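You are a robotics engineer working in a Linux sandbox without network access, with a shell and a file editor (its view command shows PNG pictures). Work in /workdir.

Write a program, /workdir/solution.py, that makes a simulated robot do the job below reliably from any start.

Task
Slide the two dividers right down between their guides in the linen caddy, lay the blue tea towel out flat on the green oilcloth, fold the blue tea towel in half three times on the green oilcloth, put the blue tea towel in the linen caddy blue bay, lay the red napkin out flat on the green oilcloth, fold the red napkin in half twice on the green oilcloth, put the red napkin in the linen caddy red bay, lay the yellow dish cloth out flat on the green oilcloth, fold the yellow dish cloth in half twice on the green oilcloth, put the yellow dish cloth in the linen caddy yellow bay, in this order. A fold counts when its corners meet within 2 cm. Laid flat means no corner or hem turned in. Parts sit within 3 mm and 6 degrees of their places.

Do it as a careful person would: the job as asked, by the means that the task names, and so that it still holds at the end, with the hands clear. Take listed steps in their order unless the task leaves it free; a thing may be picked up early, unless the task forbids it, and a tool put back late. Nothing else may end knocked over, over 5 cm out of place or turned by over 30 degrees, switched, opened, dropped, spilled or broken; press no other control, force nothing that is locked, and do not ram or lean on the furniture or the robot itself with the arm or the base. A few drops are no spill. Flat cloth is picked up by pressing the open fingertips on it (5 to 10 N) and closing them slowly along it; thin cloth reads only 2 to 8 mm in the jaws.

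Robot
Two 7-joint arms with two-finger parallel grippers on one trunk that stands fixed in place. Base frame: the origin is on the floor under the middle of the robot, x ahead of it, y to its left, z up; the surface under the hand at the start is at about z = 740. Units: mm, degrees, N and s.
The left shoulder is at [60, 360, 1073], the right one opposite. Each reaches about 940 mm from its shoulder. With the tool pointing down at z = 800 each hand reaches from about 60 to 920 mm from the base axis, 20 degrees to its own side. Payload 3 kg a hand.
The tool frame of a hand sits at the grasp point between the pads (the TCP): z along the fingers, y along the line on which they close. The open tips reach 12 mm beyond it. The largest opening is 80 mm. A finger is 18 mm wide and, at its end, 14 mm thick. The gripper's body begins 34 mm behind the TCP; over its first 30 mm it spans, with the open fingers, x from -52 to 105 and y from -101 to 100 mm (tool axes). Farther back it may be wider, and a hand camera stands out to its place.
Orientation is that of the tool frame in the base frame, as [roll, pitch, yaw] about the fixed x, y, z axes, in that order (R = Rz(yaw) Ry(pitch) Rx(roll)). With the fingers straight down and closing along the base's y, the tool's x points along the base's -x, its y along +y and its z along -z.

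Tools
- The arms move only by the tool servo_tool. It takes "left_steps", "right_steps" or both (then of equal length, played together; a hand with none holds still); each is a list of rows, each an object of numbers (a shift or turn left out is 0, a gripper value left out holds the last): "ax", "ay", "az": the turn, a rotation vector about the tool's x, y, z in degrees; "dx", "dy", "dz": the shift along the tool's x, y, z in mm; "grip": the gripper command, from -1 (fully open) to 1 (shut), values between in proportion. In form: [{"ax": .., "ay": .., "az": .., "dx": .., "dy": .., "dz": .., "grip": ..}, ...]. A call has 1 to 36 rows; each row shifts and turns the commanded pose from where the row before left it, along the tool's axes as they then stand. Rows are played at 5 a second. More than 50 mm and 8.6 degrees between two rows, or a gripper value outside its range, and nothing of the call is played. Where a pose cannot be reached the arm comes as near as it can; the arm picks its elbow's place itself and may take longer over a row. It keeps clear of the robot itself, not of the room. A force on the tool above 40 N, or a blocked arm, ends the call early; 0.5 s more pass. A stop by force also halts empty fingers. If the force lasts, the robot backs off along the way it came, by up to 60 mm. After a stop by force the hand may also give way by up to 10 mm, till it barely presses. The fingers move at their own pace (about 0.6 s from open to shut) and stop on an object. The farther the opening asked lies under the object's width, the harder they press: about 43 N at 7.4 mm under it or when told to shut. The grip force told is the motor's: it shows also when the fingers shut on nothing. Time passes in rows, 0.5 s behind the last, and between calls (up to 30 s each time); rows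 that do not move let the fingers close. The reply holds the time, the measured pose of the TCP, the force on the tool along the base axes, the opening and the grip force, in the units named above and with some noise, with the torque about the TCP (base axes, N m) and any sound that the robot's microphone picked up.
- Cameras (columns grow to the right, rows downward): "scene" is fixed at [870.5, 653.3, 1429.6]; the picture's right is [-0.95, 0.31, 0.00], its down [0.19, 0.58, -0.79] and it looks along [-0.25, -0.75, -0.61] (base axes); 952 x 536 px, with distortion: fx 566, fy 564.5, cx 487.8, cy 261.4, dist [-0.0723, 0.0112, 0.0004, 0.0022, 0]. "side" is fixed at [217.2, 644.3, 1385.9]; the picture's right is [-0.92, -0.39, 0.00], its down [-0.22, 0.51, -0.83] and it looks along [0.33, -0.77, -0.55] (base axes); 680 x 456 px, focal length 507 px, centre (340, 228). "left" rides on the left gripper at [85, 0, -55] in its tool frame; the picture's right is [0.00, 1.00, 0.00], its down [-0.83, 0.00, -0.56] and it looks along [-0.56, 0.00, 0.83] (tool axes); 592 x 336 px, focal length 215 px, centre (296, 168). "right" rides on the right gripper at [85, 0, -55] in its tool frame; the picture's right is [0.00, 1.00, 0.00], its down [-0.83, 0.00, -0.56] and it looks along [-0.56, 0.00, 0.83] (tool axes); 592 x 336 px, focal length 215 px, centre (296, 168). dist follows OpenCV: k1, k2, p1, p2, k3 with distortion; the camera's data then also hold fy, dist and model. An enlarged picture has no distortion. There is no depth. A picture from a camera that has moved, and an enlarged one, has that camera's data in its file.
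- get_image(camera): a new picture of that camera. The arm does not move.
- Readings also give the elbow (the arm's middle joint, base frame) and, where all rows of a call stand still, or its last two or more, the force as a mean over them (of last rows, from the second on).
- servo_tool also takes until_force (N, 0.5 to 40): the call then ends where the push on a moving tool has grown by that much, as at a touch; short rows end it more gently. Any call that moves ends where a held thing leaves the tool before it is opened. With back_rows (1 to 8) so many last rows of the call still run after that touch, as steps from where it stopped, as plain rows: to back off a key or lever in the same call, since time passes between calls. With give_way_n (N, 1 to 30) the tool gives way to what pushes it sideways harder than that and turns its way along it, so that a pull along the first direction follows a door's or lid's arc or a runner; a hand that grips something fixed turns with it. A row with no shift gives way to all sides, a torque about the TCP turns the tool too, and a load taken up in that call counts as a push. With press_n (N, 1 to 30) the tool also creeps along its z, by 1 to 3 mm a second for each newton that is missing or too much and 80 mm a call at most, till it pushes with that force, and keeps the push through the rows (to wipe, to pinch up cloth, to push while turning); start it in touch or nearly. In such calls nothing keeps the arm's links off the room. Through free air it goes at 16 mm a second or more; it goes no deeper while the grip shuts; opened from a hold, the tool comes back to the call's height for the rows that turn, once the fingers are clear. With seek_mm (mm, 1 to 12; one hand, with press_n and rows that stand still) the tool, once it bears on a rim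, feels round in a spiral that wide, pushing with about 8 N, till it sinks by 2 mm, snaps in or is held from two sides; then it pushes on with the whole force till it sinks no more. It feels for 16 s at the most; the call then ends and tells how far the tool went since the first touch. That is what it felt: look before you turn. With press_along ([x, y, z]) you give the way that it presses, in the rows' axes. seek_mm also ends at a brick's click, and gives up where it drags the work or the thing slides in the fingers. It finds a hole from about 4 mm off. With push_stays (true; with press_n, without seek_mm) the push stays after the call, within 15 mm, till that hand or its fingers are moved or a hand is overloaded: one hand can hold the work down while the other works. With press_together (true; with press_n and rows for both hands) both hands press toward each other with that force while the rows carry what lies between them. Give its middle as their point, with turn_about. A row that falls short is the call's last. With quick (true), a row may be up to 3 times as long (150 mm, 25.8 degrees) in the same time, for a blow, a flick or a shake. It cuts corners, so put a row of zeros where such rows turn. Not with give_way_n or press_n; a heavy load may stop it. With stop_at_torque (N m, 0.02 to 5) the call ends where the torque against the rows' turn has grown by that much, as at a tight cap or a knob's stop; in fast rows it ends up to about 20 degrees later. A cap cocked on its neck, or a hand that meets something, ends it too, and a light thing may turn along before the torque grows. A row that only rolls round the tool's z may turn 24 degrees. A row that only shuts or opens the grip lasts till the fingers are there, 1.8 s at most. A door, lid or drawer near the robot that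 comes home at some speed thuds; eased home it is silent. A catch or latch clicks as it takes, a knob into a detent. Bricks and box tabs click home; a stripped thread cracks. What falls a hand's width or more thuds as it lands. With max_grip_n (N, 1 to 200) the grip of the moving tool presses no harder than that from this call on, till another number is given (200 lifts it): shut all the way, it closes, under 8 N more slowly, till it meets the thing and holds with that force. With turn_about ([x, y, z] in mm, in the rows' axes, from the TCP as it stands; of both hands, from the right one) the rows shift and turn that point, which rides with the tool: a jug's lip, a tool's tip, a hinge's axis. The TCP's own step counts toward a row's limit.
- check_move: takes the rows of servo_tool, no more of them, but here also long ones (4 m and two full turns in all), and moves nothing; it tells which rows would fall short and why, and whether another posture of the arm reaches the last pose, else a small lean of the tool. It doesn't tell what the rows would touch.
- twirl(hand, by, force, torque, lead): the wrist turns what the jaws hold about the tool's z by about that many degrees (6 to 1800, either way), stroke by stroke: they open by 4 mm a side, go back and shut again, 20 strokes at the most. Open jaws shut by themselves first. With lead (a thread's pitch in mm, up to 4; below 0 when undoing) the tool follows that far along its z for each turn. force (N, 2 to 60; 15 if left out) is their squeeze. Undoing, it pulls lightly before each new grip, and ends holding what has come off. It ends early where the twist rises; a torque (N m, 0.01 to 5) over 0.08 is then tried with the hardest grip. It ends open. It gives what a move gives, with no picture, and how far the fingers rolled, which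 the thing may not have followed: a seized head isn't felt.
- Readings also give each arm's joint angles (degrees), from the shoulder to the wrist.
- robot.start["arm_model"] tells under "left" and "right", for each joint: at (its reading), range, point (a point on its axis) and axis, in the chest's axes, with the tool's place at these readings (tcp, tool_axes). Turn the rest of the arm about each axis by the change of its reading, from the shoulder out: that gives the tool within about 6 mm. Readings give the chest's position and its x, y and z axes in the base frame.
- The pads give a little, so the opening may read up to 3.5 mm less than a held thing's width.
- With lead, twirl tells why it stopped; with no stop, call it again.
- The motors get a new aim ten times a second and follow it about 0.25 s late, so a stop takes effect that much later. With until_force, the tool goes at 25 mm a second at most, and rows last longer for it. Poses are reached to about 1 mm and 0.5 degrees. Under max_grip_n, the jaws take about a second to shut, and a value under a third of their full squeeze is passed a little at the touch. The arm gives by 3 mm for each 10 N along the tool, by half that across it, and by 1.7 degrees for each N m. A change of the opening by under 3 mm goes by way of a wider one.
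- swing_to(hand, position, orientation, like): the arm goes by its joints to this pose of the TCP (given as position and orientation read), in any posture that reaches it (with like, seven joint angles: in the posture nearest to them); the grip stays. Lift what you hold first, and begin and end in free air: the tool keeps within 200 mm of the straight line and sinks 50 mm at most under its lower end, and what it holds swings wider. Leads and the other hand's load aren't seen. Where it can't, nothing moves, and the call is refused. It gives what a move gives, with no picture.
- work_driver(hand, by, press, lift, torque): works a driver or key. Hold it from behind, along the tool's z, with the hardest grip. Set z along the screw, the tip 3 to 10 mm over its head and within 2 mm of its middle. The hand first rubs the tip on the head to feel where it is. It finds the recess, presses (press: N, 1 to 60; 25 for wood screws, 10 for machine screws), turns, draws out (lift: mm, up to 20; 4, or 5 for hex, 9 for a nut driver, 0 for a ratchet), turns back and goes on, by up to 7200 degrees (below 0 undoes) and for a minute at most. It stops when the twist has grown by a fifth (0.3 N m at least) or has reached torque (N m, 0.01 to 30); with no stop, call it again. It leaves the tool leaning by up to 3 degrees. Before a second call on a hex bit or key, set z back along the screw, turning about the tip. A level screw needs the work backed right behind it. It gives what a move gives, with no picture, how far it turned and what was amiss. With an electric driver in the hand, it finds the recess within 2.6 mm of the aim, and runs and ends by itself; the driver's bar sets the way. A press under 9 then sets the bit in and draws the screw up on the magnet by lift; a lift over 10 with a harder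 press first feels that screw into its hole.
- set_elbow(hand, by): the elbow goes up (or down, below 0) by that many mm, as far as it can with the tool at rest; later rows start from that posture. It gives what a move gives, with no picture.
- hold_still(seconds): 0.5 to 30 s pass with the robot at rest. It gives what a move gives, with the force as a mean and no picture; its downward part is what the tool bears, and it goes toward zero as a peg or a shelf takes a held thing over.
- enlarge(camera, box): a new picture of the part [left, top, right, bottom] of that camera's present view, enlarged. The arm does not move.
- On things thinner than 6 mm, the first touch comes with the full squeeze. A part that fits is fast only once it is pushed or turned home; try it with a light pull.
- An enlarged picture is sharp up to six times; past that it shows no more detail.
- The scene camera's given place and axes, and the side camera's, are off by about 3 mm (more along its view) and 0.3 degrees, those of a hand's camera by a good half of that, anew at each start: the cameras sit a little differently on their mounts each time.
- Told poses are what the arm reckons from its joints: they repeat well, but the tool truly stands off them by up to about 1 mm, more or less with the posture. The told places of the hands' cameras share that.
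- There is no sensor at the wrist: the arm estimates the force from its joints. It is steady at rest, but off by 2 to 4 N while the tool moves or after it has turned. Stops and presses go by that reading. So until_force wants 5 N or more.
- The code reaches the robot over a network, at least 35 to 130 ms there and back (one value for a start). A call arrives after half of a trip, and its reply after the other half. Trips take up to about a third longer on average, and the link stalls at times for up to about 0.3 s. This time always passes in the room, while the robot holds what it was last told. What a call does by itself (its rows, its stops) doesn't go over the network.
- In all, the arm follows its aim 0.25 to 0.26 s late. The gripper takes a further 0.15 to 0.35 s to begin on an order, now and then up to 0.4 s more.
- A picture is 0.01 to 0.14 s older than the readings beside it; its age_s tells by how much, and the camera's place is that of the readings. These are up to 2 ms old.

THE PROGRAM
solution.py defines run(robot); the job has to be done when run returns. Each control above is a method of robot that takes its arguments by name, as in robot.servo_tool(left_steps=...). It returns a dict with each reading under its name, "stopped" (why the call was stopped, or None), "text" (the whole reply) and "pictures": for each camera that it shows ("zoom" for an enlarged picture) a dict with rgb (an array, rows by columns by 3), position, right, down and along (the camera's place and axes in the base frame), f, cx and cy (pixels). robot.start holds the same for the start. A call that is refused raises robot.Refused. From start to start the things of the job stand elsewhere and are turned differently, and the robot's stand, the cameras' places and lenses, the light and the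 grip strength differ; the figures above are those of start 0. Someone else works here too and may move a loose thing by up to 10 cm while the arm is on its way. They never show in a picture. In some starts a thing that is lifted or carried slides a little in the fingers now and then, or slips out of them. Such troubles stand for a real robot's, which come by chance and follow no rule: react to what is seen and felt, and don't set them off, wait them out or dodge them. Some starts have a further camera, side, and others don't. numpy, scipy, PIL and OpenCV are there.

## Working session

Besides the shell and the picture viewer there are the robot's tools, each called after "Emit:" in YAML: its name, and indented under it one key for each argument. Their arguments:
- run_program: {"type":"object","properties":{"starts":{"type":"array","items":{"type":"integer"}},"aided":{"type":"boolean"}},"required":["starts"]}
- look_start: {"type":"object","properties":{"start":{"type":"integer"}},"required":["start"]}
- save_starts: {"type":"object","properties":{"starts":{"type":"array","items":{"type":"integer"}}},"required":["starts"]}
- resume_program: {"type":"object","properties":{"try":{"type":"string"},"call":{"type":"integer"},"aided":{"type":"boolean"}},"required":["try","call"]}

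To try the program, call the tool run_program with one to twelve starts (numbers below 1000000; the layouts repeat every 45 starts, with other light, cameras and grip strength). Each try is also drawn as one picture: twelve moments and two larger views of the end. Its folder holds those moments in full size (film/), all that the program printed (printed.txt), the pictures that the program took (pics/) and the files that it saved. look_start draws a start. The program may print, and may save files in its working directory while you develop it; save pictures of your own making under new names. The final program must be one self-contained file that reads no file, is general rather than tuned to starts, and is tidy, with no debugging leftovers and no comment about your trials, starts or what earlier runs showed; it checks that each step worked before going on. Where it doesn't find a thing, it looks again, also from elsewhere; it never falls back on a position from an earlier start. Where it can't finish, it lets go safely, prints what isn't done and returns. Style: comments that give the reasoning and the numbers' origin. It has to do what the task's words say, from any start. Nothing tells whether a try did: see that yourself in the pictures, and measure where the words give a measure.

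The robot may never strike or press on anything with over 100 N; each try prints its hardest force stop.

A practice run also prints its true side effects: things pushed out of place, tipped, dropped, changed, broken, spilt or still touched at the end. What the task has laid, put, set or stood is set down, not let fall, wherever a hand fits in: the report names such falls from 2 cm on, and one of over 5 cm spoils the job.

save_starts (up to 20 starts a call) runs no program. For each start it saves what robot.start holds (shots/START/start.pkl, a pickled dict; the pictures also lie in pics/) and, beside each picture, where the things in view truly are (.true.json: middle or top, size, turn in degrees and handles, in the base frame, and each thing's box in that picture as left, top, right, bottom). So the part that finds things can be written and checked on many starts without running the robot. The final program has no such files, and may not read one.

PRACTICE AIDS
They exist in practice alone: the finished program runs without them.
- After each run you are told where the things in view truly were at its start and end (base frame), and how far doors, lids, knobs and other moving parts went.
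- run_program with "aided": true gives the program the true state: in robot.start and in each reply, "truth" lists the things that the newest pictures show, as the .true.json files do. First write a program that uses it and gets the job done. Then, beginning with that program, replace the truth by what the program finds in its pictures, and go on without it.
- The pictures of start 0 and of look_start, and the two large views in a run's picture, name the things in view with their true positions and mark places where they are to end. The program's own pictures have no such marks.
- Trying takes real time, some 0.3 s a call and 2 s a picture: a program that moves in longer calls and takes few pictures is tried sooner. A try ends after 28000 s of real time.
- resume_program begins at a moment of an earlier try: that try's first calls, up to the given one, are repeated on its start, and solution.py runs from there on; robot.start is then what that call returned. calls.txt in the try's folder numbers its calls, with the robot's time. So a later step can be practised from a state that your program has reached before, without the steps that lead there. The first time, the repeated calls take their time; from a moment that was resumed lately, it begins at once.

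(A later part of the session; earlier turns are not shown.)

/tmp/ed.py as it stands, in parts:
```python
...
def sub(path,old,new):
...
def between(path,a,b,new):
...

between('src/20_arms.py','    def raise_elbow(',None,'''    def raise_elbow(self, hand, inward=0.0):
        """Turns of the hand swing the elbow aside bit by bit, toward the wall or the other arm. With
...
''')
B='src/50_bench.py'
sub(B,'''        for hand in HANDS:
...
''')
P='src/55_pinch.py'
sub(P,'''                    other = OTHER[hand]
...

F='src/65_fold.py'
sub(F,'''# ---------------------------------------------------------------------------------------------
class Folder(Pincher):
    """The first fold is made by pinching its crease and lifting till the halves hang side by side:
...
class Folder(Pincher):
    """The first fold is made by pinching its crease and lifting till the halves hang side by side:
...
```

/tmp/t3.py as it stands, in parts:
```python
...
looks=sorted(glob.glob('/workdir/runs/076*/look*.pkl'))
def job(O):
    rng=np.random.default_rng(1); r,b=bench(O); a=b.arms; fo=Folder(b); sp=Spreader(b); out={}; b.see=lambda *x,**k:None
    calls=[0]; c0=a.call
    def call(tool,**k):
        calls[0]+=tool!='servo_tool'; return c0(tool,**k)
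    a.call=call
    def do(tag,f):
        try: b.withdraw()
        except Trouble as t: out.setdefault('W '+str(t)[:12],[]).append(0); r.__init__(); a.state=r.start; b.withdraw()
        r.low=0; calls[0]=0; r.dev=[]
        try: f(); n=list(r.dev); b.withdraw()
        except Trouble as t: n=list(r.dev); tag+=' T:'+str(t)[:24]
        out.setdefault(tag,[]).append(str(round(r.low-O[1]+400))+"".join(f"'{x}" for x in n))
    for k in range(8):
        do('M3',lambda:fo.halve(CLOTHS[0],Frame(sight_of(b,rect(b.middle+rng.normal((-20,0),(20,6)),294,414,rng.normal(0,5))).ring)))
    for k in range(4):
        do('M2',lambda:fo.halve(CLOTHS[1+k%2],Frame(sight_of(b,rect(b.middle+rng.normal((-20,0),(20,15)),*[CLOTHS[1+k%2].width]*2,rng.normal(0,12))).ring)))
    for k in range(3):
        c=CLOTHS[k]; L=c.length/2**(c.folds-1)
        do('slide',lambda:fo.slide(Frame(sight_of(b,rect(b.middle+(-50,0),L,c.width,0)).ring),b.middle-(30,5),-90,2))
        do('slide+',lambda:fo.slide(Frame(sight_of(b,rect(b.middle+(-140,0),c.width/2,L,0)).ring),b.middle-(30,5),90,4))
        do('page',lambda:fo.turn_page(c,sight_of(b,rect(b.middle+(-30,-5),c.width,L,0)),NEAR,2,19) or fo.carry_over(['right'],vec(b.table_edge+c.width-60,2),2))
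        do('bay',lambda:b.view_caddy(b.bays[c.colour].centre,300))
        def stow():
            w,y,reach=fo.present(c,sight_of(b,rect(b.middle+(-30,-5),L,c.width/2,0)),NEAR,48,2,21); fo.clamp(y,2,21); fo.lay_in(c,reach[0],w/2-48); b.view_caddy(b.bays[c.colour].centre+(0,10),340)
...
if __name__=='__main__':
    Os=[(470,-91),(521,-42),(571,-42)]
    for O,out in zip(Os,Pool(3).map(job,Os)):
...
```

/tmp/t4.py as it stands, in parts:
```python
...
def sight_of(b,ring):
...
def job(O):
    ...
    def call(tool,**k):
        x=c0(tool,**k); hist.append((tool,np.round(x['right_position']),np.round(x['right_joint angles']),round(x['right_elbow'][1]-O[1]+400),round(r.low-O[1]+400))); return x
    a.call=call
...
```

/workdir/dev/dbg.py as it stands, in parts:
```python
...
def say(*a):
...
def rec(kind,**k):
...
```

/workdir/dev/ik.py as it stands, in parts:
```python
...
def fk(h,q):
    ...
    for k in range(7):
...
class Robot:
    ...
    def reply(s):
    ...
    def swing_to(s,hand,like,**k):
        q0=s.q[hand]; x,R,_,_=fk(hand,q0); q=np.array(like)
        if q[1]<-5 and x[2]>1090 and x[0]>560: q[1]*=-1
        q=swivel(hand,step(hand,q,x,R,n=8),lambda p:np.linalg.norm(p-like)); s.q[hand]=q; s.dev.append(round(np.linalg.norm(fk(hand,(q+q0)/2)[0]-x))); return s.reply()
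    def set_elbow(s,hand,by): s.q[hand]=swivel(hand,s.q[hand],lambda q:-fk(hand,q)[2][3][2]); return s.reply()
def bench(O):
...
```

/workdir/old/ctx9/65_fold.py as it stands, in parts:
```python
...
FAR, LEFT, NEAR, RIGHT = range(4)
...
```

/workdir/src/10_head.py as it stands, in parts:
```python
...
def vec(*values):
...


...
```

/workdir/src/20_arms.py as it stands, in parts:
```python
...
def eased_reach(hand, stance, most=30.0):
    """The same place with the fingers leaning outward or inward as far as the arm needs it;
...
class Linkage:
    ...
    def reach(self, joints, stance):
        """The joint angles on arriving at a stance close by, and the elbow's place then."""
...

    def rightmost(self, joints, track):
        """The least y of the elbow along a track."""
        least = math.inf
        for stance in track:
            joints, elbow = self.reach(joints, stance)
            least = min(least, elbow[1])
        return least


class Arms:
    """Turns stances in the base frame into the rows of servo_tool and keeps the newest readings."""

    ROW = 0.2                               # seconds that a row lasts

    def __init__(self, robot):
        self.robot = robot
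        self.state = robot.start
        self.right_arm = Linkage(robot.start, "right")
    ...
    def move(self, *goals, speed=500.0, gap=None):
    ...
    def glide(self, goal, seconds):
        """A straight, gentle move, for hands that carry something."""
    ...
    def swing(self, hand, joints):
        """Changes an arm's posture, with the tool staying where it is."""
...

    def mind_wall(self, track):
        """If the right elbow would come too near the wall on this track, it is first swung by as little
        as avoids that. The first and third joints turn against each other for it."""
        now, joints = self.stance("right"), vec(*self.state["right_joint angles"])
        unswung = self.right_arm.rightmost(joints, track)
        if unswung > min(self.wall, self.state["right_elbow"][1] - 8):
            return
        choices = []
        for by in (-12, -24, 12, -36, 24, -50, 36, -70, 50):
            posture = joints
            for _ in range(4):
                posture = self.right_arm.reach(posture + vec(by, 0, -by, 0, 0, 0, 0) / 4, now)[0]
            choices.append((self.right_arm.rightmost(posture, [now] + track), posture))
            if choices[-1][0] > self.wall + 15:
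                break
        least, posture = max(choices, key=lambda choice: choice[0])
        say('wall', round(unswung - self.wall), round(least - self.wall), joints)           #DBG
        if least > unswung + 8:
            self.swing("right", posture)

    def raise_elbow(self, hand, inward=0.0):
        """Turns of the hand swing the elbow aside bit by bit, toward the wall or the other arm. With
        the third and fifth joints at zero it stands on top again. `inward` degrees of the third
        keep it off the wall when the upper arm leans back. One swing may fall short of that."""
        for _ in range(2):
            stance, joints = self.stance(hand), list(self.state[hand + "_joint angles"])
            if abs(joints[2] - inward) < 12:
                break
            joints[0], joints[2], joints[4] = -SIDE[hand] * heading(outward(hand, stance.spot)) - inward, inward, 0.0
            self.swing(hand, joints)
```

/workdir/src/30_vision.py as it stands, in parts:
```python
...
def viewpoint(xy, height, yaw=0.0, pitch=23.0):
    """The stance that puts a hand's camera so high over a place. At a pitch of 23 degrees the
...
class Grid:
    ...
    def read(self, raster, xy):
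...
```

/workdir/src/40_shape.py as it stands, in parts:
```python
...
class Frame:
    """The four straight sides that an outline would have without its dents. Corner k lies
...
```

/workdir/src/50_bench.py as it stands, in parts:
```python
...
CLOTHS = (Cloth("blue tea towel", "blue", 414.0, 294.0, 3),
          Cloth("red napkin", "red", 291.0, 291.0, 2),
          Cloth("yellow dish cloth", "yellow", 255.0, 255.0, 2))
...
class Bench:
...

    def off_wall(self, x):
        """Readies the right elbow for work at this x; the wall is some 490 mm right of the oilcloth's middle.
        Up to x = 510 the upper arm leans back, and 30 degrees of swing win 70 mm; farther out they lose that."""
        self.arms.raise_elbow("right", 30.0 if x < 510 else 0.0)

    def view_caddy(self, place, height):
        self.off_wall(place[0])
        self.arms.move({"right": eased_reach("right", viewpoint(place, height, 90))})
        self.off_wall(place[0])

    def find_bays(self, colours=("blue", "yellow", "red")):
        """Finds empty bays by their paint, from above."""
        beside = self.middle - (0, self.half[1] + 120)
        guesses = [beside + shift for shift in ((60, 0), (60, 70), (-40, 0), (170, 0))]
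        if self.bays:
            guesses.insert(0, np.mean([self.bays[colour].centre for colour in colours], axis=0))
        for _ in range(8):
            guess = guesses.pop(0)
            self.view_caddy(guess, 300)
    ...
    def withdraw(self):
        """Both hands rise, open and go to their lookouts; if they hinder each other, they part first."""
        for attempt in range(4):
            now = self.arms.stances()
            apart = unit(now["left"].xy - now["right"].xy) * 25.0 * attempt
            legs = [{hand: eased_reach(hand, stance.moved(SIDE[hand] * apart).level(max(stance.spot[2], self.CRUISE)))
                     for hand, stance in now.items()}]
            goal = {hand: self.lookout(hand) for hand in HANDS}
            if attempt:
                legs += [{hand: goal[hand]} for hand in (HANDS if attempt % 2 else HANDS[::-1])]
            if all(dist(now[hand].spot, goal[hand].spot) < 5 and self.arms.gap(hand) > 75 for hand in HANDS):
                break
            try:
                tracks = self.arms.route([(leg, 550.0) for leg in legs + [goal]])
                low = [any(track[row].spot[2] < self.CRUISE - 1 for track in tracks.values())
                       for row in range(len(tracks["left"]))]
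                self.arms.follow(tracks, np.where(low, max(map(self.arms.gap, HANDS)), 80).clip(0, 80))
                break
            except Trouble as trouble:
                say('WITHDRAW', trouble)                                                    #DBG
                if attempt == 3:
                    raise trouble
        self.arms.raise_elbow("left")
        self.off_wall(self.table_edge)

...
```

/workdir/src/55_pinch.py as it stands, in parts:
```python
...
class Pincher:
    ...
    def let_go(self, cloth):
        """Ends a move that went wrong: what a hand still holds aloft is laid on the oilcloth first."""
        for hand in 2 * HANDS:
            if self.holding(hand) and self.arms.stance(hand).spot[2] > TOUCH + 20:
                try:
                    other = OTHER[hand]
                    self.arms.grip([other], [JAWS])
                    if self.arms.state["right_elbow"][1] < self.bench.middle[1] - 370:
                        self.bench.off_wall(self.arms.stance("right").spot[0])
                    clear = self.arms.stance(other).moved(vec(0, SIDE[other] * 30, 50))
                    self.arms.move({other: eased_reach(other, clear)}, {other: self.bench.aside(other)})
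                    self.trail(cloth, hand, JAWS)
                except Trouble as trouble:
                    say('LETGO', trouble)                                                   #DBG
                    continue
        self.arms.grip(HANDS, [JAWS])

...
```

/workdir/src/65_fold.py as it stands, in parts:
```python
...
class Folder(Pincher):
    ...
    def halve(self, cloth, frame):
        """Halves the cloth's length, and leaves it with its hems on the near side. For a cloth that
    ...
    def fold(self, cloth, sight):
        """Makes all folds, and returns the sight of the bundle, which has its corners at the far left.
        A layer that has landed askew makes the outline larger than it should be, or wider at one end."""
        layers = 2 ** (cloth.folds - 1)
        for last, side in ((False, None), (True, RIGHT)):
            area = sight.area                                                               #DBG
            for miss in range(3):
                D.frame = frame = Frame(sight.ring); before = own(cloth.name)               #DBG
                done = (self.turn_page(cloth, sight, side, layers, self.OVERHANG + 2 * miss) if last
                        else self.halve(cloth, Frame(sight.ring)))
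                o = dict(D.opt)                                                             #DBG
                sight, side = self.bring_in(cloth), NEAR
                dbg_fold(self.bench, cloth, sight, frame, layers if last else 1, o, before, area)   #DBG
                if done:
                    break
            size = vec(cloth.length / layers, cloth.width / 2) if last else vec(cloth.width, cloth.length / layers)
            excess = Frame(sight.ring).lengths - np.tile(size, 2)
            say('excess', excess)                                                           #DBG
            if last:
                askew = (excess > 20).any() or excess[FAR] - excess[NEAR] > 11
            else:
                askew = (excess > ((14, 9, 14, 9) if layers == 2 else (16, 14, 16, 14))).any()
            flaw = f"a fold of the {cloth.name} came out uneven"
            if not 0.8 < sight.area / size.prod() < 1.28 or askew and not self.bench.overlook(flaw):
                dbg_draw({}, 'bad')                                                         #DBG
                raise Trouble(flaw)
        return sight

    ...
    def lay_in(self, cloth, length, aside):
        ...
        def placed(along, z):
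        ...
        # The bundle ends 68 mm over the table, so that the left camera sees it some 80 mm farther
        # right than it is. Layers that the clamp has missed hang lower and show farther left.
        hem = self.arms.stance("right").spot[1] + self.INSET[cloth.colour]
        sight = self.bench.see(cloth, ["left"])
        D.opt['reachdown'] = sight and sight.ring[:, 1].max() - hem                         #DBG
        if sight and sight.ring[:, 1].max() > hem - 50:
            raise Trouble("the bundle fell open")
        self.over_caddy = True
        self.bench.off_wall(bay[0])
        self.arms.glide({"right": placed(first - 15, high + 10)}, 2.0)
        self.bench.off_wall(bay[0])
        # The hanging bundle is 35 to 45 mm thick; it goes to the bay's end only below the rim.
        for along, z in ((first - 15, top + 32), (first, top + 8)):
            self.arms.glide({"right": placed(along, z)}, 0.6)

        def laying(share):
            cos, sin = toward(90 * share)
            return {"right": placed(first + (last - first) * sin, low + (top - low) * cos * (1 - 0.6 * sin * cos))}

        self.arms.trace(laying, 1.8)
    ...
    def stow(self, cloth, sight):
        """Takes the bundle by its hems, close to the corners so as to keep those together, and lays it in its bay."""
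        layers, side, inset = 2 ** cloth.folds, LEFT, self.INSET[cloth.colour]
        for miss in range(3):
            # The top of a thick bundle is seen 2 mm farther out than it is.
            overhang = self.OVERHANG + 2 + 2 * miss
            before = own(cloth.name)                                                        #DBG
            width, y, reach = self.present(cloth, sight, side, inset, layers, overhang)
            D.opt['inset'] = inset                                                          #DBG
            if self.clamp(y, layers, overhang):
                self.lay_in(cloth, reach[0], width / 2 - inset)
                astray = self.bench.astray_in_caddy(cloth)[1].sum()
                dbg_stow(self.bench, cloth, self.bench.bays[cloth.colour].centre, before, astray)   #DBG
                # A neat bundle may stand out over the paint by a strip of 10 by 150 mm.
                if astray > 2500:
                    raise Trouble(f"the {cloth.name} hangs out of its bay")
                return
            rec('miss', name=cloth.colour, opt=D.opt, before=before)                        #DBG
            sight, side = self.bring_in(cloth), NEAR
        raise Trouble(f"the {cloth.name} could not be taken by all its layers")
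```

```bash
cd /workdir; python3 - <<'E'
exec(open('/tmp/ed.py').read().split("between('src/20")[0])
t=open('src/20_arms.py').read()
i=t.index('    def rightmost(self'); j=t.index('class Arms:')
t=t[:i]+'''    def leeway(self, joints, track, wall):
        """How far the elbow stays left of y = wall along a track. A third joint past 100 degrees counts
        as too near: the upper arm has then gone round the wrong way, and comes to the wall later."""
        least = math.inf
        for stance in track:
            joints, elbow = self.reach(joints, stance)
            least = min(least, elbow[1] - wall, 100 - abs(joints[2]))
        return least


'''+t[j:]
i=t.index('    def mind_wall'); j=t.index('    def raise_elbow')
t=t[:i]+'''    def mind_wall(self, track):
        """If the right elbow would come too near the wall on this track, it is first swung by as little
        as avoids that. The first and third joints turn against each other for it."""
        arm, now, joints = self.right_arm, self.stance("right"), vec(*self.state["right_joint angles"])
        unswung = arm.leeway(joints, track, self.wall)
        if unswung > min(0.0, arm.leeway(joints, [now], self.wall) - 8):
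            return
        choices = []
        for by in (-12, 12, -24, 24, -36, 36, -50, 50, -70):
            posture = joints
            for _ in range(4):
                posture = arm.reach(posture + vec(by, 0, -by, 0, 0, 0, 0) / 4, now)[0]
            choices.append((arm.leeway(posture, [now] + track, self.wall), posture))
            if choices[-1][0] > 20:
                break
        leeway, posture = max(choices, key=lambda choice: choice[0])
        say('wall', round(unswung), round(leeway), joints)                                  #DBG
        if leeway > unswung + 8:
            self.swing("right", posture)

'''+t[j:]
open('src/20_arms.py','w').write(t)
E
cat > /tmp/t5.py <<'E'
import sys,json; sys.argv=['',0]; exec(open('/tmp/t3.py').read().split('def job')[0])
for call,q in ((172,[-13.0, 11.8, 28.0, 97.4, 0.2, 94.5, 15.6]),(393,[-13.0, 12.5, 27.9, 96.8, 0.2, 94.6, 15.5])):
  F=[r for r in map(json.loads,open('runs/076_start91/rec.jsonl')) if r['kind']=='frame' and r['call']==call][0]
  for guard in (0,1):
    r,b=bench((521,-40)); a=b.arms; fo=Folder(b); b.withdraw(); r.q['right']=np.array(q); a.state=r.reply(); c0=a.call; r.low=0
    if not guard: a.mind_wall=lambda t:0
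    def call_(tool,**k):
        x=c0(tool,**k); print('  ',tool,np.round(x['right_position']),np.round(x['right_joint angles']),round(x['right_elbow'][1]+440),round(r.low+440),r.dev[-1:] if tool[1]=='w' else ''); return x
    a.call=call_; print(call,guard); fo.halve(CLOTHS[0],Frame(sight_of(b,np.array(F['corners'])).ring))
E
export OMP_NUM_THREADS=1; python3 /tmp/t5.py;  time python3 /tmp/t4.py 20 | head -130
```

```text
172 0
   servo_tool [322. -45. 892.] [ -4.  -6.  56. 154.  10.  30.  42.] 147 88 
   servo_tool [362. -44. 758.] [ 11.  28.  27. 143. -48.  17.  80.] 156 88 
   servo_tool [362. -44. 751.] [ 12.  29.  25. 142. -49.  16.  81.] 160 88 
   servo_tool [362. -44. 748.] [ 12.  30.  25. 142. -50.  16.  82.] 161 88 
   servo_tool [362. -44. 748.] [ 12.  30.  25. 142. -50.  16.  82.] 161 88 
   servo_tool [362. -44. 963.] [ -8. -16.  55. 146.  19.  44.  31.] 153 88 
   servo_tool [ 278. -170.  963.] [ 17. -28.  18. 160.  21.  66. -70.] 81 79 
   servo_tool [ 606. -170.  770.] [ 11.  41.   8. 105.   0.  52. -73.] 141 79 
   servo_tool [ 438. -170.  774.] [ 46.  22. -21. 154. -20.  -6. -42.] 198 79 
   servo_tool [ 380. -170.  834.] [ 94.   6. -65. 166. -20.   1. -40.] 155 79 
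172 1
   servo_tool [322. -45. 892.] [ -4.  -6.  56. 154.  10.  30.  42.] 147 88 
   servo_tool [362. -44. 758.] [ 11.  28.  27. 143. -48.  17.  80.] 156 88 
   servo_tool [362. -44. 751.] [ 12.  29.  25. 142. -49.  16.  81.] 160 88 
   servo_tool [362. -44. 748.] [ 12.  30.  25. 142. -50.  16.  82.] 161 88 
   servo_tool [362. -44. 748.] [ 12.  30.  25. 142. -50.  16.  82.] 161 88 
   servo_tool [362. -44. 963.] [ -8. -16.  55. 146.  19.  44.  31.] 153 88 
   servo_tool [ 278. -170.  963.] [ 17. -28.  18. 160.  21.  66. -70.] 81 79 
   servo_tool [ 606. -170.  770.] [ 11.  41.   8. 105.   0.  52. -73.] 141 79 
   servo_tool [ 438. -170.  774.] [ 46.  22. -21. 154. -20.  -6. -42.] 198 79 
   servo_tool [ 380. -170.  834.] [ 94.   6. -65. 166. -20.   1. -40.] 155 79 
393 0
   servo_tool [317. -33. 892.] [ -5.  -5.  58. 153.   9.  30.  48.] 148 87 
   servo_tool [356. -35. 758.] [ 11.  29.  28. 142. -49.  17.  86.] 159 87 
   servo_tool [356. -35. 751.] [ 12.  30.  27. 142. -50.  17.  87.] 162 87 
   servo_tool [356. -35. 748.] [ 13.  30.  26. 142. -51.  17.  87.] 164 87 
   servo_tool [356. -35. 748.] [ 13.  30.  26. 142. -51.  17.  87.] 164 87 
   servo_tool [356. -35. 963.] [ -9. -16.  57. 146.  19.  45.  36.] 155 87 
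   servo_tool [ 278. -171.  963.] [ 18. -28.  17. 160.  21.  66. -70.] 79 76 
   servo_tool [ 606. -171.  770.] [ 11.  40.   7. 105.   1.  52. -73.] 142 76 
   servo_tool [ 438. -171.  774.] [ 46.  22. -21. 154. -19.  -6. -43.] 198 76 
   servo_tool [ 380. -171.  834.] [ 96.   6. -65. 166. -18.   1. -41.] 157 76 
393 1
   servo_tool [317. -33. 892.] [ -5.  -5.  58. 153.   9.  30.  48.] 148 87 
   servo_tool [356. -35. 758.] [ 11.  29.  28. 142. -49.  17.  86.] 159 87 
   servo_tool [356. -35. 751.] [ 12.  30.  27. 142. -50.  17.  87.] 162 87 
   servo_tool [356. -35. 748.] [ 13.  30.  26. 142. -51.  17.  87.] 164 87 
   servo_tool [356. -35. 748.] [ 13.  30.  26. 142. -51.  17.  87.] 164 87 
   servo_tool [356. -35. 963.] [ -9. -16.  57. 146.  19.  45.  36.] 155 87 
   servo_tool [ 278. -171.  963.] [ 18. -28.  17. 160.  21.  66. -70.] 79 76 
   servo_tool [ 606. -171.  770.] [ 11.  40.   7. 105.   1.  52. -73.] 142 76 
   servo_tool [ 438. -171.  774.] [ 46.  22. -21. 154. -19.  -6. -43.] 198 76 
   servo_tool [ 380. -171.  834.] [ 96.   6. -65. 166. -18.   1. -41.] 157 76 
== (470, -91)
   M3 43'2'16 48'9 77'1'5 88 89 90'1 92'4 95'4 95'1 99 114 114
   M2 113'19 127 127 127 127 128 128 128 128 128 128 128
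== (521, -42)
   M3 57'1 58 61 62 62 62 63 63 64 66 76 76
   M2 86 87 87 87 87 87 87 87 87 87 87 97
real	0m19.825s
user	0m36.363s
sys	0m0.316s
```

```bash
cd /workdir; python3 - <<'E'
exec(open('/tmp/ed.py').read().split("between('src/20")[0])
sub('src/65_fold.py','''        self.bench.off_wall(bay[0])
        self.arms.glide({"right": placed(first - 15, high + 10)}, 2.0)
        self.bench.off_wall(bay[0])
''','''        self.arms.glide({"right": placed(first - 15, high + 10)}, 2.0)
''')
sub('src/55_pinch.py','''                    if self.arms.state["right_elbow"][1] < self.bench.middle[1] - 370:
                        self.bench.off_wall(self.arms.stance("right").spot[0])
''','')
t=open('/workdir/dev/ik.py').read()
t=t.replace("s.dev.append(round(np.linalg.norm(fk(hand,(q+q0)/2)[0]-x)))","s.dev.append(f'{np.linalg.norm(fk(hand,(q+q0)/2)[0]-x):.0f}@{x[2]-752:.0f}')")
open('/workdir/dev/ik.py','w').write(t)
t=open('/tmp/t3.py').read()
t=t.replace("def job(O):\n","def job(O):\n    bias=O[2]; O=O[:2]; Bench.off_wall=lambda self,x:self.arms.raise_elbow('right',bias if x<510 else 0.)\n")
t=t.replace("Os=[(470,-91),(521,-42),(571,-42)]","Os=[(*O,b) for O in [(470,-91),(521,-42),(571,-42)] for b in (0,15)]").replace("Pool(3)","Pool(2)").replace("k in range(4):\n        do('M2'","k in range(8):\n        do('M2'")
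open('/tmp/t6.py','w').write(t)
E
export OMP_NUM_THREADS=1; time python3 /tmp/t6.py 12 | head -130
```

```text
== (470, -91, 0)
   M3 36 38 38'0@22 39 42'1@211 43 43 44'1@211
   M2 52 54 78 87 140 143 145 148
   slide 149 149 152
   slide+ 117 117 117
   page 150 150 150
   bay 114 133'0@204 139
   stow 71'1@171'5@118'0@244'0@244 89'9@114 91'27@114'1@244
   rot 7 52 78 104
   wipe 132 133 135 135
   spread 109 113 121 124 125 131 136 138 139 143 143
   drape 92
== (470, -91, 15)
   M3 39 70 71 73 74 74 76 77
   M2 95 103 120 123 138 138 138 138
   slide 141 141 141
   slide+ 100 100 100
   page 144 144 144
   bay 135 137 139'1@354
   stow 70'9@118'0@244 89'8@114 120'10@114
   rot 47 53 104 105
   wipe 135 136 137 138
   spread 92 101 110 113 114 115 124 124 125 130 135
   drape 133
== (521, -42, 0)
   M3 -41'3@211 11'2@211 31 52'2@211 60'3@211 62'3@211 63'3@211 64'2@211
   M2 50 53 54 61 103 104 105 107
   slide 112 113 120
   slide+ 88 88 88
   page 114 114 114
   bay 76 104 119
   stow 48'2@118'0@244 89'5@114 112'11@114
   rot 35 40 77 80
   wipe 94 94 96 96
   spread 40 45 53 55 91 99 99 100 101 101 103
   drape 90
== (521, -42, 15)
   M3 31 43 45 45 46 47 48 49
   M2 78 82 83 92 100 100 100 100
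   slide 101 102 110
   slide+ 75 75 75
   page 104 104 104
   bay 95 99 101
   stow 68'1@118'0@244 89'2@114 102'4@114
   rot 41 59 76 89
   wipe 90 91 93 102
   spread 80 80 81 81 85 86 87 88 90 96 98
   drape 103
== (571, -42, 0)
   M3 45 46 47 48 50 51 52 70
   M2 75 79 81 86 111 113 114 117
   slide 110 119 128
   slide+ 93 93 102
   page 120 120 120
   bay 81 105 120
   stow 74'0@118'0@244 94'1@114 95'2@114
   rot 48 56 107 108
   wipe 107 108 108 108
   spread 52 57 58 64 98 99 102 103 105 106 106
   drape 102
== (571, -42, 15)
   M3 70 74 75 75 76 77 79 79
   M2 94 96 98 98 98 98 99 101
   slide 99 101 112
   slide+ 77 77 77
   page 102 102 102
   bay 89 93 100
   stow 78'0@118 81'0@244 83
   rot 49'1@6 53'3@6 59 60
   wipe 88 90 90 91
   spread 58 63 72 80 86 86 88 88 93 94 95
   drape 91
real	1m29.946s
user	2m54.052s
sys	0m1.131s
```

```bash
cd /workdir; python3 - <<'E'
exec(open('/tmp/ed.py').read().split("between('src/20")[0])
t=open('src/50_bench.py').read()
i=t.index('    def off_wall'); j=t.index('    def find_bays')
t=t[:i]+'''    def view_caddy(self, place, height):
        self.arms.move({"right": eased_reach("right", viewpoint(place, height, 90))})

'''+t[j:]
t=t.replace('''        self.off_wall(self.table_edge)''','''        self.arms.raise_elbow("right", 15.0)''')
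open('src/50_bench.py','w').write(t)
sub('src/65_fold.py','''                askew = (excess > 20).any() or excess[FAR] - excess[NEAR] > 11''','''                # The corners at the far left stand up, which lengthens that side by some 20 mm.
                askew = (excess > (20, 38, 20, 20)).any() or excess[FAR] - excess[NEAR] > 11''')
sub('src/65_fold.py','''            # The top of a thick bundle is seen 2 mm farther out than it is.
            overhang = self.OVERHANG + 2 + 2 * miss
''','''            # The outline is that of the upper layers, which lean out over the lowest ones.
            overhang = self.OVERHANG + {4: 2, 8: 11}[layers] + 3 * miss
''')
E
grep -n "off_wall\|raise_elbow" src/*.py; cat src/52_caddy.py
```

```text
src/20_arms.py:258:    def raise_elbow(self, hand, inward=0.0):
src/50_bench.py:222:        self.arms.raise_elbow("left")
src/50_bench.py:223:        self.arms.raise_elbow("right", 15.0)
src/52_caddy.py:155:            self.arms.raise_elbow("right")
src/52_caddy.py:344:                self.arms.raise_elbow("right")

# ---------------------------------------------------------------------------------------------
# The dividers
# ---------------------------------------------------------------------------------------------

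PLATE_HALF, PLATE_THICK, PLATE_TOP = 93.0, 6.0, FLOOR + 46.0    # a divider, standing on the floor


def plate_scores(picture, likeness, xy, yaw):
    """For dividers at all these places: how much of the face shows divider wood, less how much
    of a band round the outline does. The stand hides the middle of the lower edge."""
    along, across = at(toward(yaw), 0), at(left_of(toward(yaw)), 0)
    middles = np.c_[xy, np.zeros(len(xy))][:, None]
    view = middles + UP * PLATE_TOP - picture.position
    beside = np.cross(view, along)
    beside *= np.where(beside[..., 2:] < 0, -7, 7) / np.linalg.norm(beside, axis=-1, keepdims=True)

    def seen(lengths, heights, shift=0.0):
        points = middles + [along * u + UP * (FLOOR + z) for u in lengths for z in heights] + shift
        columns, rows = np.moveaxis(picture.pixels(points) - 0.5, -1, 0)
        return ndimage.map_coordinates(likeness, [rows, columns], order=1).mean(-1)

    ends, whole = (-89, -70, 70, 89), np.linspace(-89, 89, 8)
    return ((2 * seen(whole, (26, 43)) + seen(ends, (4, 43))) / 3
            - (2 * seen(whole, (46,), beside) + seen(ends, (0,), -beside) + seen((-98, 98), (4, 23, 43))) / 5)


def woodiness(picture, white, on_green=False):
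    """From 0 to 1 for each pixel. The dividers' wood has a red tint of 0.54 to 0.75, which is 0.12
    or more above the table's; lit by the oilcloth, it falls to 0.25."""
    tints = tint(cv2.GaussianBlur(picture.rgb.astype(np.float32), (0, 0), 0.8)) - white
    red, blue = np.moveaxis(tints, -1, 0)
    table = np.median(np.r_[red[(red > 0.3) & (red < 0.55) & (blue > -0.15)], 0.43])
    likeness = np.clip((red - table - 0.05) / 0.08, 0, 1) * (red < 2 * table) * np.clip(blue / 0.15 + 5 * red, 0, 1)
    likeness *= ~np.any(list(painted(tints).values()), axis=0)
    return np.float32(np.where(on_green, np.clip(red / 0.1 - 1, 0, 1) * (blue < 0.08), likeness))


def plates_in(picture, white, allowed):
    """The dividers that stand in a picture, at places that allowed(xy) accepts."""
    likeness = woodiness(picture, white)
    rows, columns = np.nonzero(opened(likeness > 0.5, 1))
    places = np.unique(np.round(picture.on_level(np.c_[columns, rows] + 0.5, PLATE_TOP - 12) / 5) * 5, axis=0)
    places = places[allowed(places)]
    found, yaws = [], np.arange(0, 180, 4)
    if len(places):
        scores = np.array([plate_scores(picture, cv2.GaussianBlur(likeness, (0, 0), 2), places, yaw) for yaw in yaws])
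        likeness = cv2.GaussianBlur(likeness, (0, 0), 1.0)
        for _ in range(3):
            row, column = np.unravel_index(scores.argmax(), scores.shape)
            first = np.r_[places[column], yaws[row]]
            fit = optimize.minimize(lambda p: -plate_scores(picture, likeness, p[None, :2], p[2])[0], first, method="Nelder-Mead",
                                    options=dict(initial_simplex=first + np.vstack([np.zeros(3), 3 * np.eye(3)]), xatol=0.1))
            if -fit.fun > 0.45: say('plate', round(-fit.fun, 2), fit.x)                     #DBG
            if -fit.fun > 0.6 and allowed(fit.x[None, :2])[0]:
                found.append(Plate(fit.x[:2], wrap(fit.x[2], 90, 180)))
            offsets = places - fit.x[:2]
            scores[:, (np.abs(offsets @ toward(fit.x[2])) < 110) & (np.abs(offsets @ left_of(toward(fit.x[2]))) < 30)] = -1
    return found


def stray_in(pictures, evidence):
    """The pose (x, y, z, yaw, pitch, roll) of a divider that lies anyhow, or None. `evidence` is 1 at
    pixels that show unexplained wood, -1 where there is none, and 0 where other wood is known to be."""
    def sums(pose):
        masks = [picture.silhouette(block(pose[:3], (PLATE_HALF, 23, PLATE_THICK / 2), *pose[3:])) for picture in pictures]
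        return np.sum([(values[mask].sum(), mask.sum()) for values, mask in zip(evidence, masks)], axis=0)

    def cost(pose):
        return -sums(pose)[0]

    guesses = {}
    for picture, values in zip(pictures, evidence):
        wood = opened(values > 0.3, 1)
        rows, columns = np.nonzero(wood & largest(closed(wood, 16)))
        for z in np.arange(TABLE + 4, TABLE + 60, 9) if len(rows) > 60 else ():
            middle, way = line_through(picture.on_level(np.c_[columns, rows] + 0.5, z))
            for roll, pitch in itertools.product((0, 45, 90, 135), (-12, 0, 12)):
                guesses.setdefault(roll, []).append(np.r_[middle, z, heading(way), pitch, roll])
    fits = []
    for pose in [pose for poses in guesses.values() for pose in sorted(poses, key=cost)[:2]]:
        for step in (2.0, 1.0):
            simplex = pose + np.vstack([np.zeros(6), step * np.diag((5, 5, 5, 3, 4, 12))])
            pose = optimize.minimize(cost, pose, method="Nelder-Mead",
                                     options=dict(initial_simplex=simplex, xatol=0.3, fatol=5, maxfev=250)).x
        if TABLE - 6 < pose[2] < TABLE + 70:
            fits.append(pose)
    if fits:
        pose = min(fits, key=cost)
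        score, area = sums(pose)
        dbg_stray(pictures, evidence, pose, score, area)                                    #DBG
        if score > max(0.25 * area, 1000):
            return pose
    return None


def edge_at(picture, points, way, reach):
    """How far from these points, along `way`, the colour changes most steeply. Brightness counts
    less than hue, because of shadows."""
    steps = np.linspace(-reach, reach, 81)
    profile = picture.sample(points[:, None] + steps[:, None] * way)[0].mean(0) @ [[1, 0, 0], [-1, -1, 0.4], [0, 1, 0]]
    slope = np.linalg.norm(ndimage.gaussian_filter1d(profile, 2, axis=0, order=1, mode="nearest"), axis=1)
    peaks = ndimage.label(slope > slope.max() / 2)[0]
    peak = peaks == peaks[slope.argmax()]
    if slope[peak].sum() < 4 or peak[0] or peak[-1]:
        say('NOEDGE', slope[peak].sum(), steps[slope.argmax()], reach)                      #DBG
        raise Trouble("an edge is not where it was expected")
    return np.average(steps[peak], weights=slope[peak] - slope.max() / 2)


def stripe_at(picture, start, end, across, width, reach):
    """The middle of a stripe that runs about from start to end, and its width."""
    line = np.linspace(start, end, 40)
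    edges = [side * width / 2 + edge_at(picture, line + side * width / 2 * across, across, reach) for side in (1, -1)]
    return line.mean(0) + np.mean(edges) * across, edges[0] - edges[1]


class Fitter:
    """Moves the dividers from their stand into the caddy, with the right hand. The guides leave
    1 mm to either side, less than the camera is off; so the divider in the jaws and its place are
    measured in the same pictures, and the camera's error drops out."""

    GRIP = PLATE_TOP - 10.0                 # height of the TCP on a divider that stands
    HOVER = GRIP + 47.0                     # its lower edge is then 8 mm over the caddy's rim
    OFFSET = 16.0                           # held so far off its middle, its nearer end is in view

    def __init__(self, bench):
        self.bench, self.arms = bench, bench.arms
        self.drawn = np.zeros(2)            # how far the stand has been drawn from its place
        self.across = np.zeros(2)           # from the nearer divider to the stand's middle
        self.astray = False                 # a divider has left the stand and is not yet in its slot
        self.filled = []                    # the slots that have their dividers
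        self.misses = 0                     # how often this divider has met a guide

    def go(self, *stances, **options):
        self.arms.move(*({"right": stance} for stance in stances), **options)

    def holding(self, hand="right"):
        return self.arms.loaded(hand) and 2.0 < self.arms.gap(hand) < 9.0

    def plates_near(self, xy, half, allowed):
        picture = self.bench.zoom("right", Grid(xy, half, 10).corners(FLOOR + 20))
        snap('d', picture.rgb)                                                              #DBG
        return plates_in(picture, self.bench.white["right"], allowed)

    # ----- out of the stand

    def spare(self, count):
        """The dividers that still stand outside the caddy, the nearest first."""
        beyond = self.bench.middle + (self.bench.half[0] + 70, -50)
        places = [beyond + shift for shift in ((0, 0), (-60, -110), (-60, 130), (-170, 0))]
        plates = []
        for place in places if self.bench.stand is None else [self.bench.stand] + places:
            self.go(eased_reach("right", viewpoint(place - (170, 0), 350, 0, 0)), gap=80)
            self.arms.raise_elbow("right")
            plates = self.plates_near(place, (170, 230), lambda xy: ~self.bench.in_caddy(xy, 30))
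            if len(plates) >= count:
                return sorted(plates, key=lambda plate: dist(plate.xy, SHOULDER["right"][:2]))
        self.astray = self.across.any()
        raise Trouble("the dividers were not found")

    def astride(self, plate, offset=OFFSET):
        return Stance(at(plate.xy - offset * toward(plate.yaw), self.GRIP), plate.yaw)

    def reach_for(self, plate, offset=OFFSET):
        """Looks again from beside a divider, and lowers the open fingers on both sides of it."""
        beside = 90 * left_of(toward(plate.yaw))
        self.go(eased_reach("right", self.astride(plate, offset).moved(beside).level(self.GRIP + 140)), gap=80)
        seen = self.plates_near(plate.xy, (125, 125), lambda xy: np.linalg.norm(xy - plate.xy, axis=1) < 20)
        if not seen or dist(seen[0].xy, plate.xy) > 15:
            raise Trouble("the divider is no longer there")
        stance = eased_reach("right", self.astride(Plate(seen[0].xy, wrap(seen[0].yaw, plate.yaw, 180)), offset))
        self.go(eased_reach("right", stance.moved(UP * 60)), stance.moved(UP * 32), gap=40)
        if self.arms.feel("right", stance, 9, 40) > 4:
            raise Trouble("a finger came down on something")
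        return stance

    def draw_near(self, plates):
        """If the farther divider is out of an upright hand's reach, the stand is drawn nearer by
        the other one. Returns the shift."""
        way = left_of(toward(plates[0].yaw))
        way *= -np.sign(way @ outward("right", plates[0].xy))
        shift = next((way * pull for pull in range(0, 130, 4)
                      if reaches("right", self.astride(plates[-1]).moved(way * pull), 10 if pull else 2)), None)
        if shift is None:
            raise Trouble("the dividers are out of reach")
        if shift.any():
            stance = self.reach_for(plates[0], 0)
            # Leaning fingers need a wider opening to stay loose round the divider.
            slack = 4 + np.linalg.norm(stance.lean) / 4
            self.arms.grip(["right"], [PLATE_THICK + 2 * slack])
            self.go(eased_reach("right", self.astride(plates[0], 0).moved(shift + way * slack)), speed=60)
            self.go(self.arms.stance("right").moved(UP * 60), gap=30, speed=150)
        say('pull', shift)                                                                  #DBG
        return shift

    def take(self, plate, back):
        """Draws a divider out of the stand; `back` is the shift that first returns the stand."""
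        stance = self.reach_for(plate)
        self.arms.grip(["right"], [0])
        if not self.holding():
            raise Trouble("the divider was missed")
        self.astray = True
        if back.any():
            stance = next((stance.moved(back * share) for share in np.linspace(1, 0, 21)
                           if reaches("right", stance.moved(back * share), 4)), stance)
            self.go(stance, speed=60)
        return stance.xy + self.OFFSET * toward(stance.yaw)

    def fetch(self, count):
        """Takes the farther divider first, so that the nearer one can put the stand back."""
        for _ in range(3):
            plates = self.spare(count)
            if count == 2:
                self.across = (plates[-1].xy - plates[0].xy) / 2
            self.bench.stand = plates[0].xy + self.across
            shift = self.draw_near(plates)
            if not shift.any():
                place = self.take(plates[-1], -self.drawn if count == 1 else np.zeros(2))
                if count == 1:
                    self.bench.stand, self.drawn = place + self.across, self.drawn + place - plates[0].xy
                return
            self.drawn, self.bench.stand = self.drawn + shift, self.bench.stand + shift
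        raise Trouble("the stand does not come nearer")

    # ----- into the caddy

    def lifting(self, hand="right"):
        """The legs that take a hand straight up, slowly for the depth of the stand's slots."""
        now = self.arms.stance(hand)
        top = max(now.spot[2] + 30, self.GRIP + 75)
        return [({hand: now.moved(UP * 24)}, 80), ({hand: eased_reach(hand, now.level(top))}, 200)]

    def aim(self, slot):
        """Measures a slot anew, and gives the stance that puts the held divider in it. The slot is the
        middle of the bare strip between two paints, seen from both sides since the divider would hide it."""
        along, across = at(toward(slot.yaw), 0), at(left_of(toward(slot.yaw)), 0)
        middle, held, strip = at(slot.xy, FLOOR), [], []
        for side in (1, -1):
            view = self.astride(slot).level(self.HOVER).moved(20 * along + side * 35 * across)
            legs = self.lifting() + [({"right": view.moved(UP * 28)}, 350)] if side > 0 else []
            dbg_drop(self, legs, view)                                                      #DBG
            self.arms.follow(self.arms.route(legs + [({"right": view}, 200)]))
            picture = self.bench.zoom("right", None)
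            snap('a', picture.rgb)                                                          #DBG
            hand = self.arms.stance("right")
            tool_x, tool_y = hand.axes.T[:2]
            top = hand.carry([0, 0, self.GRIP - PLATE_TOP])
            (inner, _), (outer, width) = (stripe_at(picture, top + a * tool_x, top + b * tool_x, tool_y, PLATE_THICK, 2.9)
                                          for a, b in ((22, 42), (50, 70)))
            # The outline ends at the lower corner.
            end = outer + tool_x * (PLATE_HALF - self.OFFSET - 60) + UP * (FLOOR - PLATE_TOP)
            end += tool_x * edge_at(picture, end + np.outer(np.linspace(-1.5, 1.5, 9), tool_y), tool_x, 9)
            held.append([(point - hand.spot) @ hand.axes[:, :2] for point in (outer, inner, end)])
            (near, bare), (far, _) = (stripe_at(picture, middle + a * along, middle + b * along, across, STRIP, 7)
                                      for a, b in ((-80, -35), (-10, 35)))
            end = middle - along * PAINT_HALF
            end += along * edge_at(picture, end - side * np.outer(np.linspace(15, 45, 30), across), along, 5.5)
            strip.append([near[:2], far[:2], end[:2]])
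            say('aim', side, np.round(held[-1], 2).tolist(), f'w{width:.2f} bare{bare:.2f}', np.round(strip[-1], 2).tolist())   #DBG
            # Nearer to the camera, the top edge looks wider: by a fifth if it has tilted by 8 degrees.
            if abs(width / PLATE_THICK - 1) > 0.2 or abs(bare - STRIP) > 2:
                raise Trouble("the divider or the caddy has shifted")
        # Seen from above, the tool's frame at a yaw of 0 is the base frame with x reversed.
        (own, own_way), (place, way) = (self.midpoint(*np.mean(points, axis=0) * flip, half)
                                        for points, flip, half in ((held, (-1, 1), PLATE_HALF), (strip, 1, PAINT_HALF)))
        yaw = heading(way) - heading(own_way)
        return Plate(place, heading(way)), Stance(at(place - turned(own, yaw), self.GRIP), yaw)

    @staticmethod
    def midpoint(near, far, end, half):
        """The middle and direction of a line through near and far that begins abreast of `end`."""
        way = unit(far - near)
        return near + way * ((end - near) @ way + half), way

    def slide_in(self, goal):
        """Lowers the divider till it bears, and tells whether that was the floor. With one end on
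        a guide it swivels in the jaws, and stops 15 to 18 mm too high."""
        self.go(goal.moved(UP * 47), goal.moved(UP * 41), speed=120)
        short = self.arms.feel("right", goal.moved(-UP * 6), 8, 20) - 6
        say(' down', self.arms.stance("right").spot - goal.spot, self.arms.stance("right").yaw - goal.yaw, self.arms.gap('right'))   #DBG
        return short < 10

    def seated(self, slot):
        """Seen aslant, a divider hides the paint behind it up to its top edge. That is found 13 mm
        off if it stands beside its guides, or 24 mm too high; the camera's error makes up to 3 mm."""
        along, across = at(toward(slot.yaw), 0), at(left_of(toward(slot.yaw)), 0)
        self.go(self.astride(slot).moved(UP * 47), self.astride(slot).moved(UP * 47 + 30 * along + 50 * across), speed=200)
        picture = self.bench.zoom("right", None)
        snap('a', picture.rgb)                                                              #DBG
        steps = np.linspace(-12, 12, 49)
        points = at(slot.xy, PLATE_TOP) + np.linspace(-60, 30, 90)[:, None, None] * along + (steps[:, None] - PLATE_THICK / 2) * across
        colours = picture.sample(points)[0].reshape(3, 30, -1, 3).mean(1)
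        paint = np.any(list(painted(tint(colours) - self.bench.white["right"]).values()), axis=0)
        offs = np.ptp(steps) * (paint.mean(1) - 0.5)
        say('seated', np.round(offs, 1))                                                    #DBG
        return np.abs(offs).max() < 6

    def insert(self, slot):
        """One try; tells whether the divider is in. From the third on it is aimed a little aside."""
        slot, goal = self.aim(slot)
        aside = (0, 0, 0.6, -0.6, 1.1, -1.1)[self.misses % 6]
        if not self.slide_in(goal.moved(aside * left_of(toward(goal.yaw)))) and self.holding():
            self.misses += 1
            return False
        self.arms.grip(["right"], [30])
        if not self.seated(slot):
            return False
        self.filled.append(slot)
        return True

    # ----- after a miss or a slip

    def evidence(self, picture):
        """See stray_in. Known wood: the caddy but for its paints, the stand and the dividers in them."""
        bench, bays = self.bench, sorted(self.bench.bays.values(), key=lambda bay: bay.centre[0])
        yaw = bench.slots()[0].yaw - 90
        first, last = (bay.centre + way * toward(yaw) * bay.length / 2 for bay, way in ((bays[0], -1), (bays[-1], 1)))
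        middle, half = (first + last) / 2, vec(dist(first, last) / 2, PAINT_HALF)
        paint = np.any([picture.silhouette(block(at(bay.centre, FLOOR), (bay.length / 2 - 4, PAINT_HALF - 4, 0), yaw)) for bay in bays], axis=0)
        paint &= picture.silhouette(block(at(middle, FLOOR + 40), at(half + 2, 0), yaw))
        known = picture.silhouette(block(at(middle, TABLE + 23), at(half + RIM + 5, 24), yaw)) & ~paint
        for slot in self.filled:
            known |= picture.silhouette(block(at(slot.xy, FLOOR + 23), (PLATE_HALF, 7, 25), slot.yaw))
        known |= picture.silhouette(block(at(bench.stand, TABLE + 10), (52, 62, 12), heading(self.across)))
        if not self.filled:
            known |= picture.silhouette(block(at(bench.stand - self.across, FLOOR + 23), (9, PLATE_HALF + 8, 26), heading(self.across)))
        # Beyond the table's near edge, the caddy and the oilcloth's left edge are other things.
        low, high = vec(bench.table_edge + 5, middle[1] - 130), vec(bench.table_edge + 800, bench.middle[1] + 140)
        known |= ~picture.silhouette(block(at((low + high) / 2, TABLE), at((high - low) / 2, 0)))
        on_green = picture.silhouette(block(at(bench.middle, TABLE), at(bench.half - 5, 0)))
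        values = 2 * woodiness(picture, bench.white["right"], on_green & ~known) - 1
        return np.where(known, np.minimum(values, 0), values)

    def find_stray(self, last_seen):
        """Looks from two sides at the place where the hand was, then all along its way."""
        caddy = np.mean([bay.centre for bay in self.bench.bays.values()], axis=0)
        places = [last_seen, self.bench.stand, (self.bench.stand + caddy) / 2, caddy, self.bench.middle - (100, 30)]
        low, high = caddy - (200, 0), self.bench.middle + (330, 60)
        for _ in range(7):
            place, pictures = np.clip(places.pop(0), low, high), []
            for shift in ((-75, 0), (75, 40)):
                self.go(eased_reach("right", viewpoint(place + shift, 340, 90)), gap=80)
                self.arms.raise_elbow("right")
                pictures.append(self.bench.zoom("right", Grid(place, (250, 160), 10).corners(FLOOR + 20)))
            pose = stray_in(pictures, [self.evidence(picture) for picture in pictures])
            if pose is not None:
                if dist(np.clip(pose[:2], low, high), place) < 70:
                    return pose
                places.insert(0, pose[:2])
            if not places:
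                break
        self.astray = False
        raise Trouble("the divider that slipped was not found")

    def retrieve(self, last_seen):
        """Grips a stray divider across, however it lies. Tells whether it is now held as out of the
        stand; one that lay flat is passed to the left hand, which can stand it up."""
        pose = self.find_stray(last_seen)
        axis, _, normal = Rotation.from_euler("ZYX", pose[3:], degrees=True).as_matrix().T
        axis *= np.sign(axis[:2] @ toward(70))
        upright, yaw = abs(normal[2]) < 0.35, wrap(heading(axis), 70)
        stance = Stance(pose[:3] + (13 * UP - self.OFFSET * axis if upright else 5 * UP - 35 * axis), yaw)
        if not (self.bench.in_caddy(stance.xy) or self.bench.fits("right", stance)):
            stance = Stance(stance.spot, yaw, -10 * toward(yaw))        # lifts the camera over the caddy's rim
        stance = eased_reach("right", stance)
        self.go(eased_reach("right", stance.level(self.GRIP + 90)), stance.level(self.GRIP + 50), gap=34 if upright else 62)
        if self.arms.feel("right", stance, 9, 40) > 12:
            self.nudge(pose)
            return False
        self.arms.grip(["right"], [0, 0])
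        say('retrieve', self.arms.gap('right'), self.arms.stance('right').spot - stance.spot)   #DBG
        if 40 < self.arms.gap("right") < 50:
            held = self.arms.stance("right")
            self.pass_over((pose[:3] - held.spot) @ held.axes, axis @ held.axes)
        return self.holding() and upright and abs(axis[2]) < 0.05 and not stance.lean.any()

    def nudge(self, pose):
        """Where a finger finds no room beside a divider, the shut fingers press on it and slide it
        toward the middle of the caddy, or of the oilcloth."""
        goal = self.bench.bays["yellow"].centre - (30, 0) if self.bench.in_caddy(pose[:2]) else self.bench.middle
        across = left_of(toward(pose[3]))
        stance = eased_reach("right", Stance(pose[:3] + 10 * UP, wrap(pose[3], 70, 180)))
        say('NUDGE')                                                                        #DBG
        self.arms.follow(self.arms.route(self.lifting()))
        self.go(stance.level(self.GRIP + 60), gap=0)
        self.arms.feel("right", stance, 6, 40)
        self.arms.feel("right", self.arms.stance("right").moved(across * np.sign(across @ (goal - pose[:2])) * 25), 15)

    def pass_over(self, middle, axis):
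        """The right hand holds a divider by its long edges; `middle` and `axis` are in its tool frame.
        Both hands lean by 45 degrees, and the left one takes the upper edge 90 mm farther along."""
        giving = Stance(vec(self.bench.middle[0] - 100, -20, TABLE + 140), 0, (0, 45))
        self.arms.follow(self.arms.route(self.lifting() + [({"right": giving}, 300)]))
        giving = self.arms.stance("right")
        middle, along, down = giving.carry(middle), unit(giving.axes @ (axis * (1, 0, 1))), -giving.axes[:, 1]
        taking = Stance.of(middle + 55 * along - 13 * down, np.c_[along, np.cross(down, along), down], -180)
        self.arms.move({"left": taking.drawn_back(130)}, {"left": taking.drawn_back(35)}, speed=350, gap=50)
        tipshot(self.bench, ['left'])                                                       #DBG
        if self.arms.feel("left", taking, 9, 40) > 8:
            raise Trouble("the left hand met the divider")
        self.arms.grip(["left"], [20, 0, 0])
        say('pass', self.arms.gap('left'), self.arms.gap('right'), self.arms.force('left'))  #DBG
        if self.holding("left"):
            self.arms.grip(["right"], [66])

    def free_hands(self):
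        """What a hand still holds is stood on the near part of the oilcloth; pressed down there, it
        swivels level. Returns where the divider was last."""
        carrier = next((hand for hand in HANDS if self.arms.loaded(hand)), None)
        place = self.arms.stance("right").xy
        for hand in HANDS:
            if hand != carrier and self.arms.stance(hand).spot[2] < TABLE + 200:
                self.arms.move({hand: eased_reach(hand, self.arms.stance(hand).drawn_back(70))}, speed=200)
        if carrier:
            place = self.bench.middle - (self.bench.half[0] - 55, 0)
            self.arms.move({OTHER[carrier]: self.bench.aside(OTHER[carrier])})
            over = Stance(at(place + (0, 55 if carrier == "left" else -self.OFFSET), self.GRIP + 75), -90 * SIDE[carrier])
            self.arms.follow(self.arms.route(self.lifting(carrier) + [({carrier: over}, 300), ({carrier: over.level(TABLE + 70)}, 200)]))
            self.arms.feel(carrier, over.level(TOUCH), 10)
            self.arms.grip([carrier], np.linspace(self.arms.gap(carrier), min(80, self.arms.gap(carrier) + 30), 4))
            self.arms.move({carrier: over}, speed=150)
        if dist(self.arms.stance("left").spot, self.bench.aside("left").spot) > 10:
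            self.arms.move({"left": self.bench.aside("left")}, gap=80)
        if carrier:
            self.bench.find_bays()
        return place

    def fit_both(self):
        for number in (1, 0):
            self.astray, self.misses = False, 0
            for _ in range(14):
                try:
                    last_seen = self.free_hands()
                    if not self.astray:
                        self.fetch(number + 1)
                    elif not self.retrieve(last_seen):
                        continue
                    if self.insert(self.bench.slots()[number]):
                        break
                except Trouble as trouble:
                    say('FIT', trouble)                                                     #DBG
            else:
                self.free_hands()
                raise Trouble("a divider could not be put in")
```

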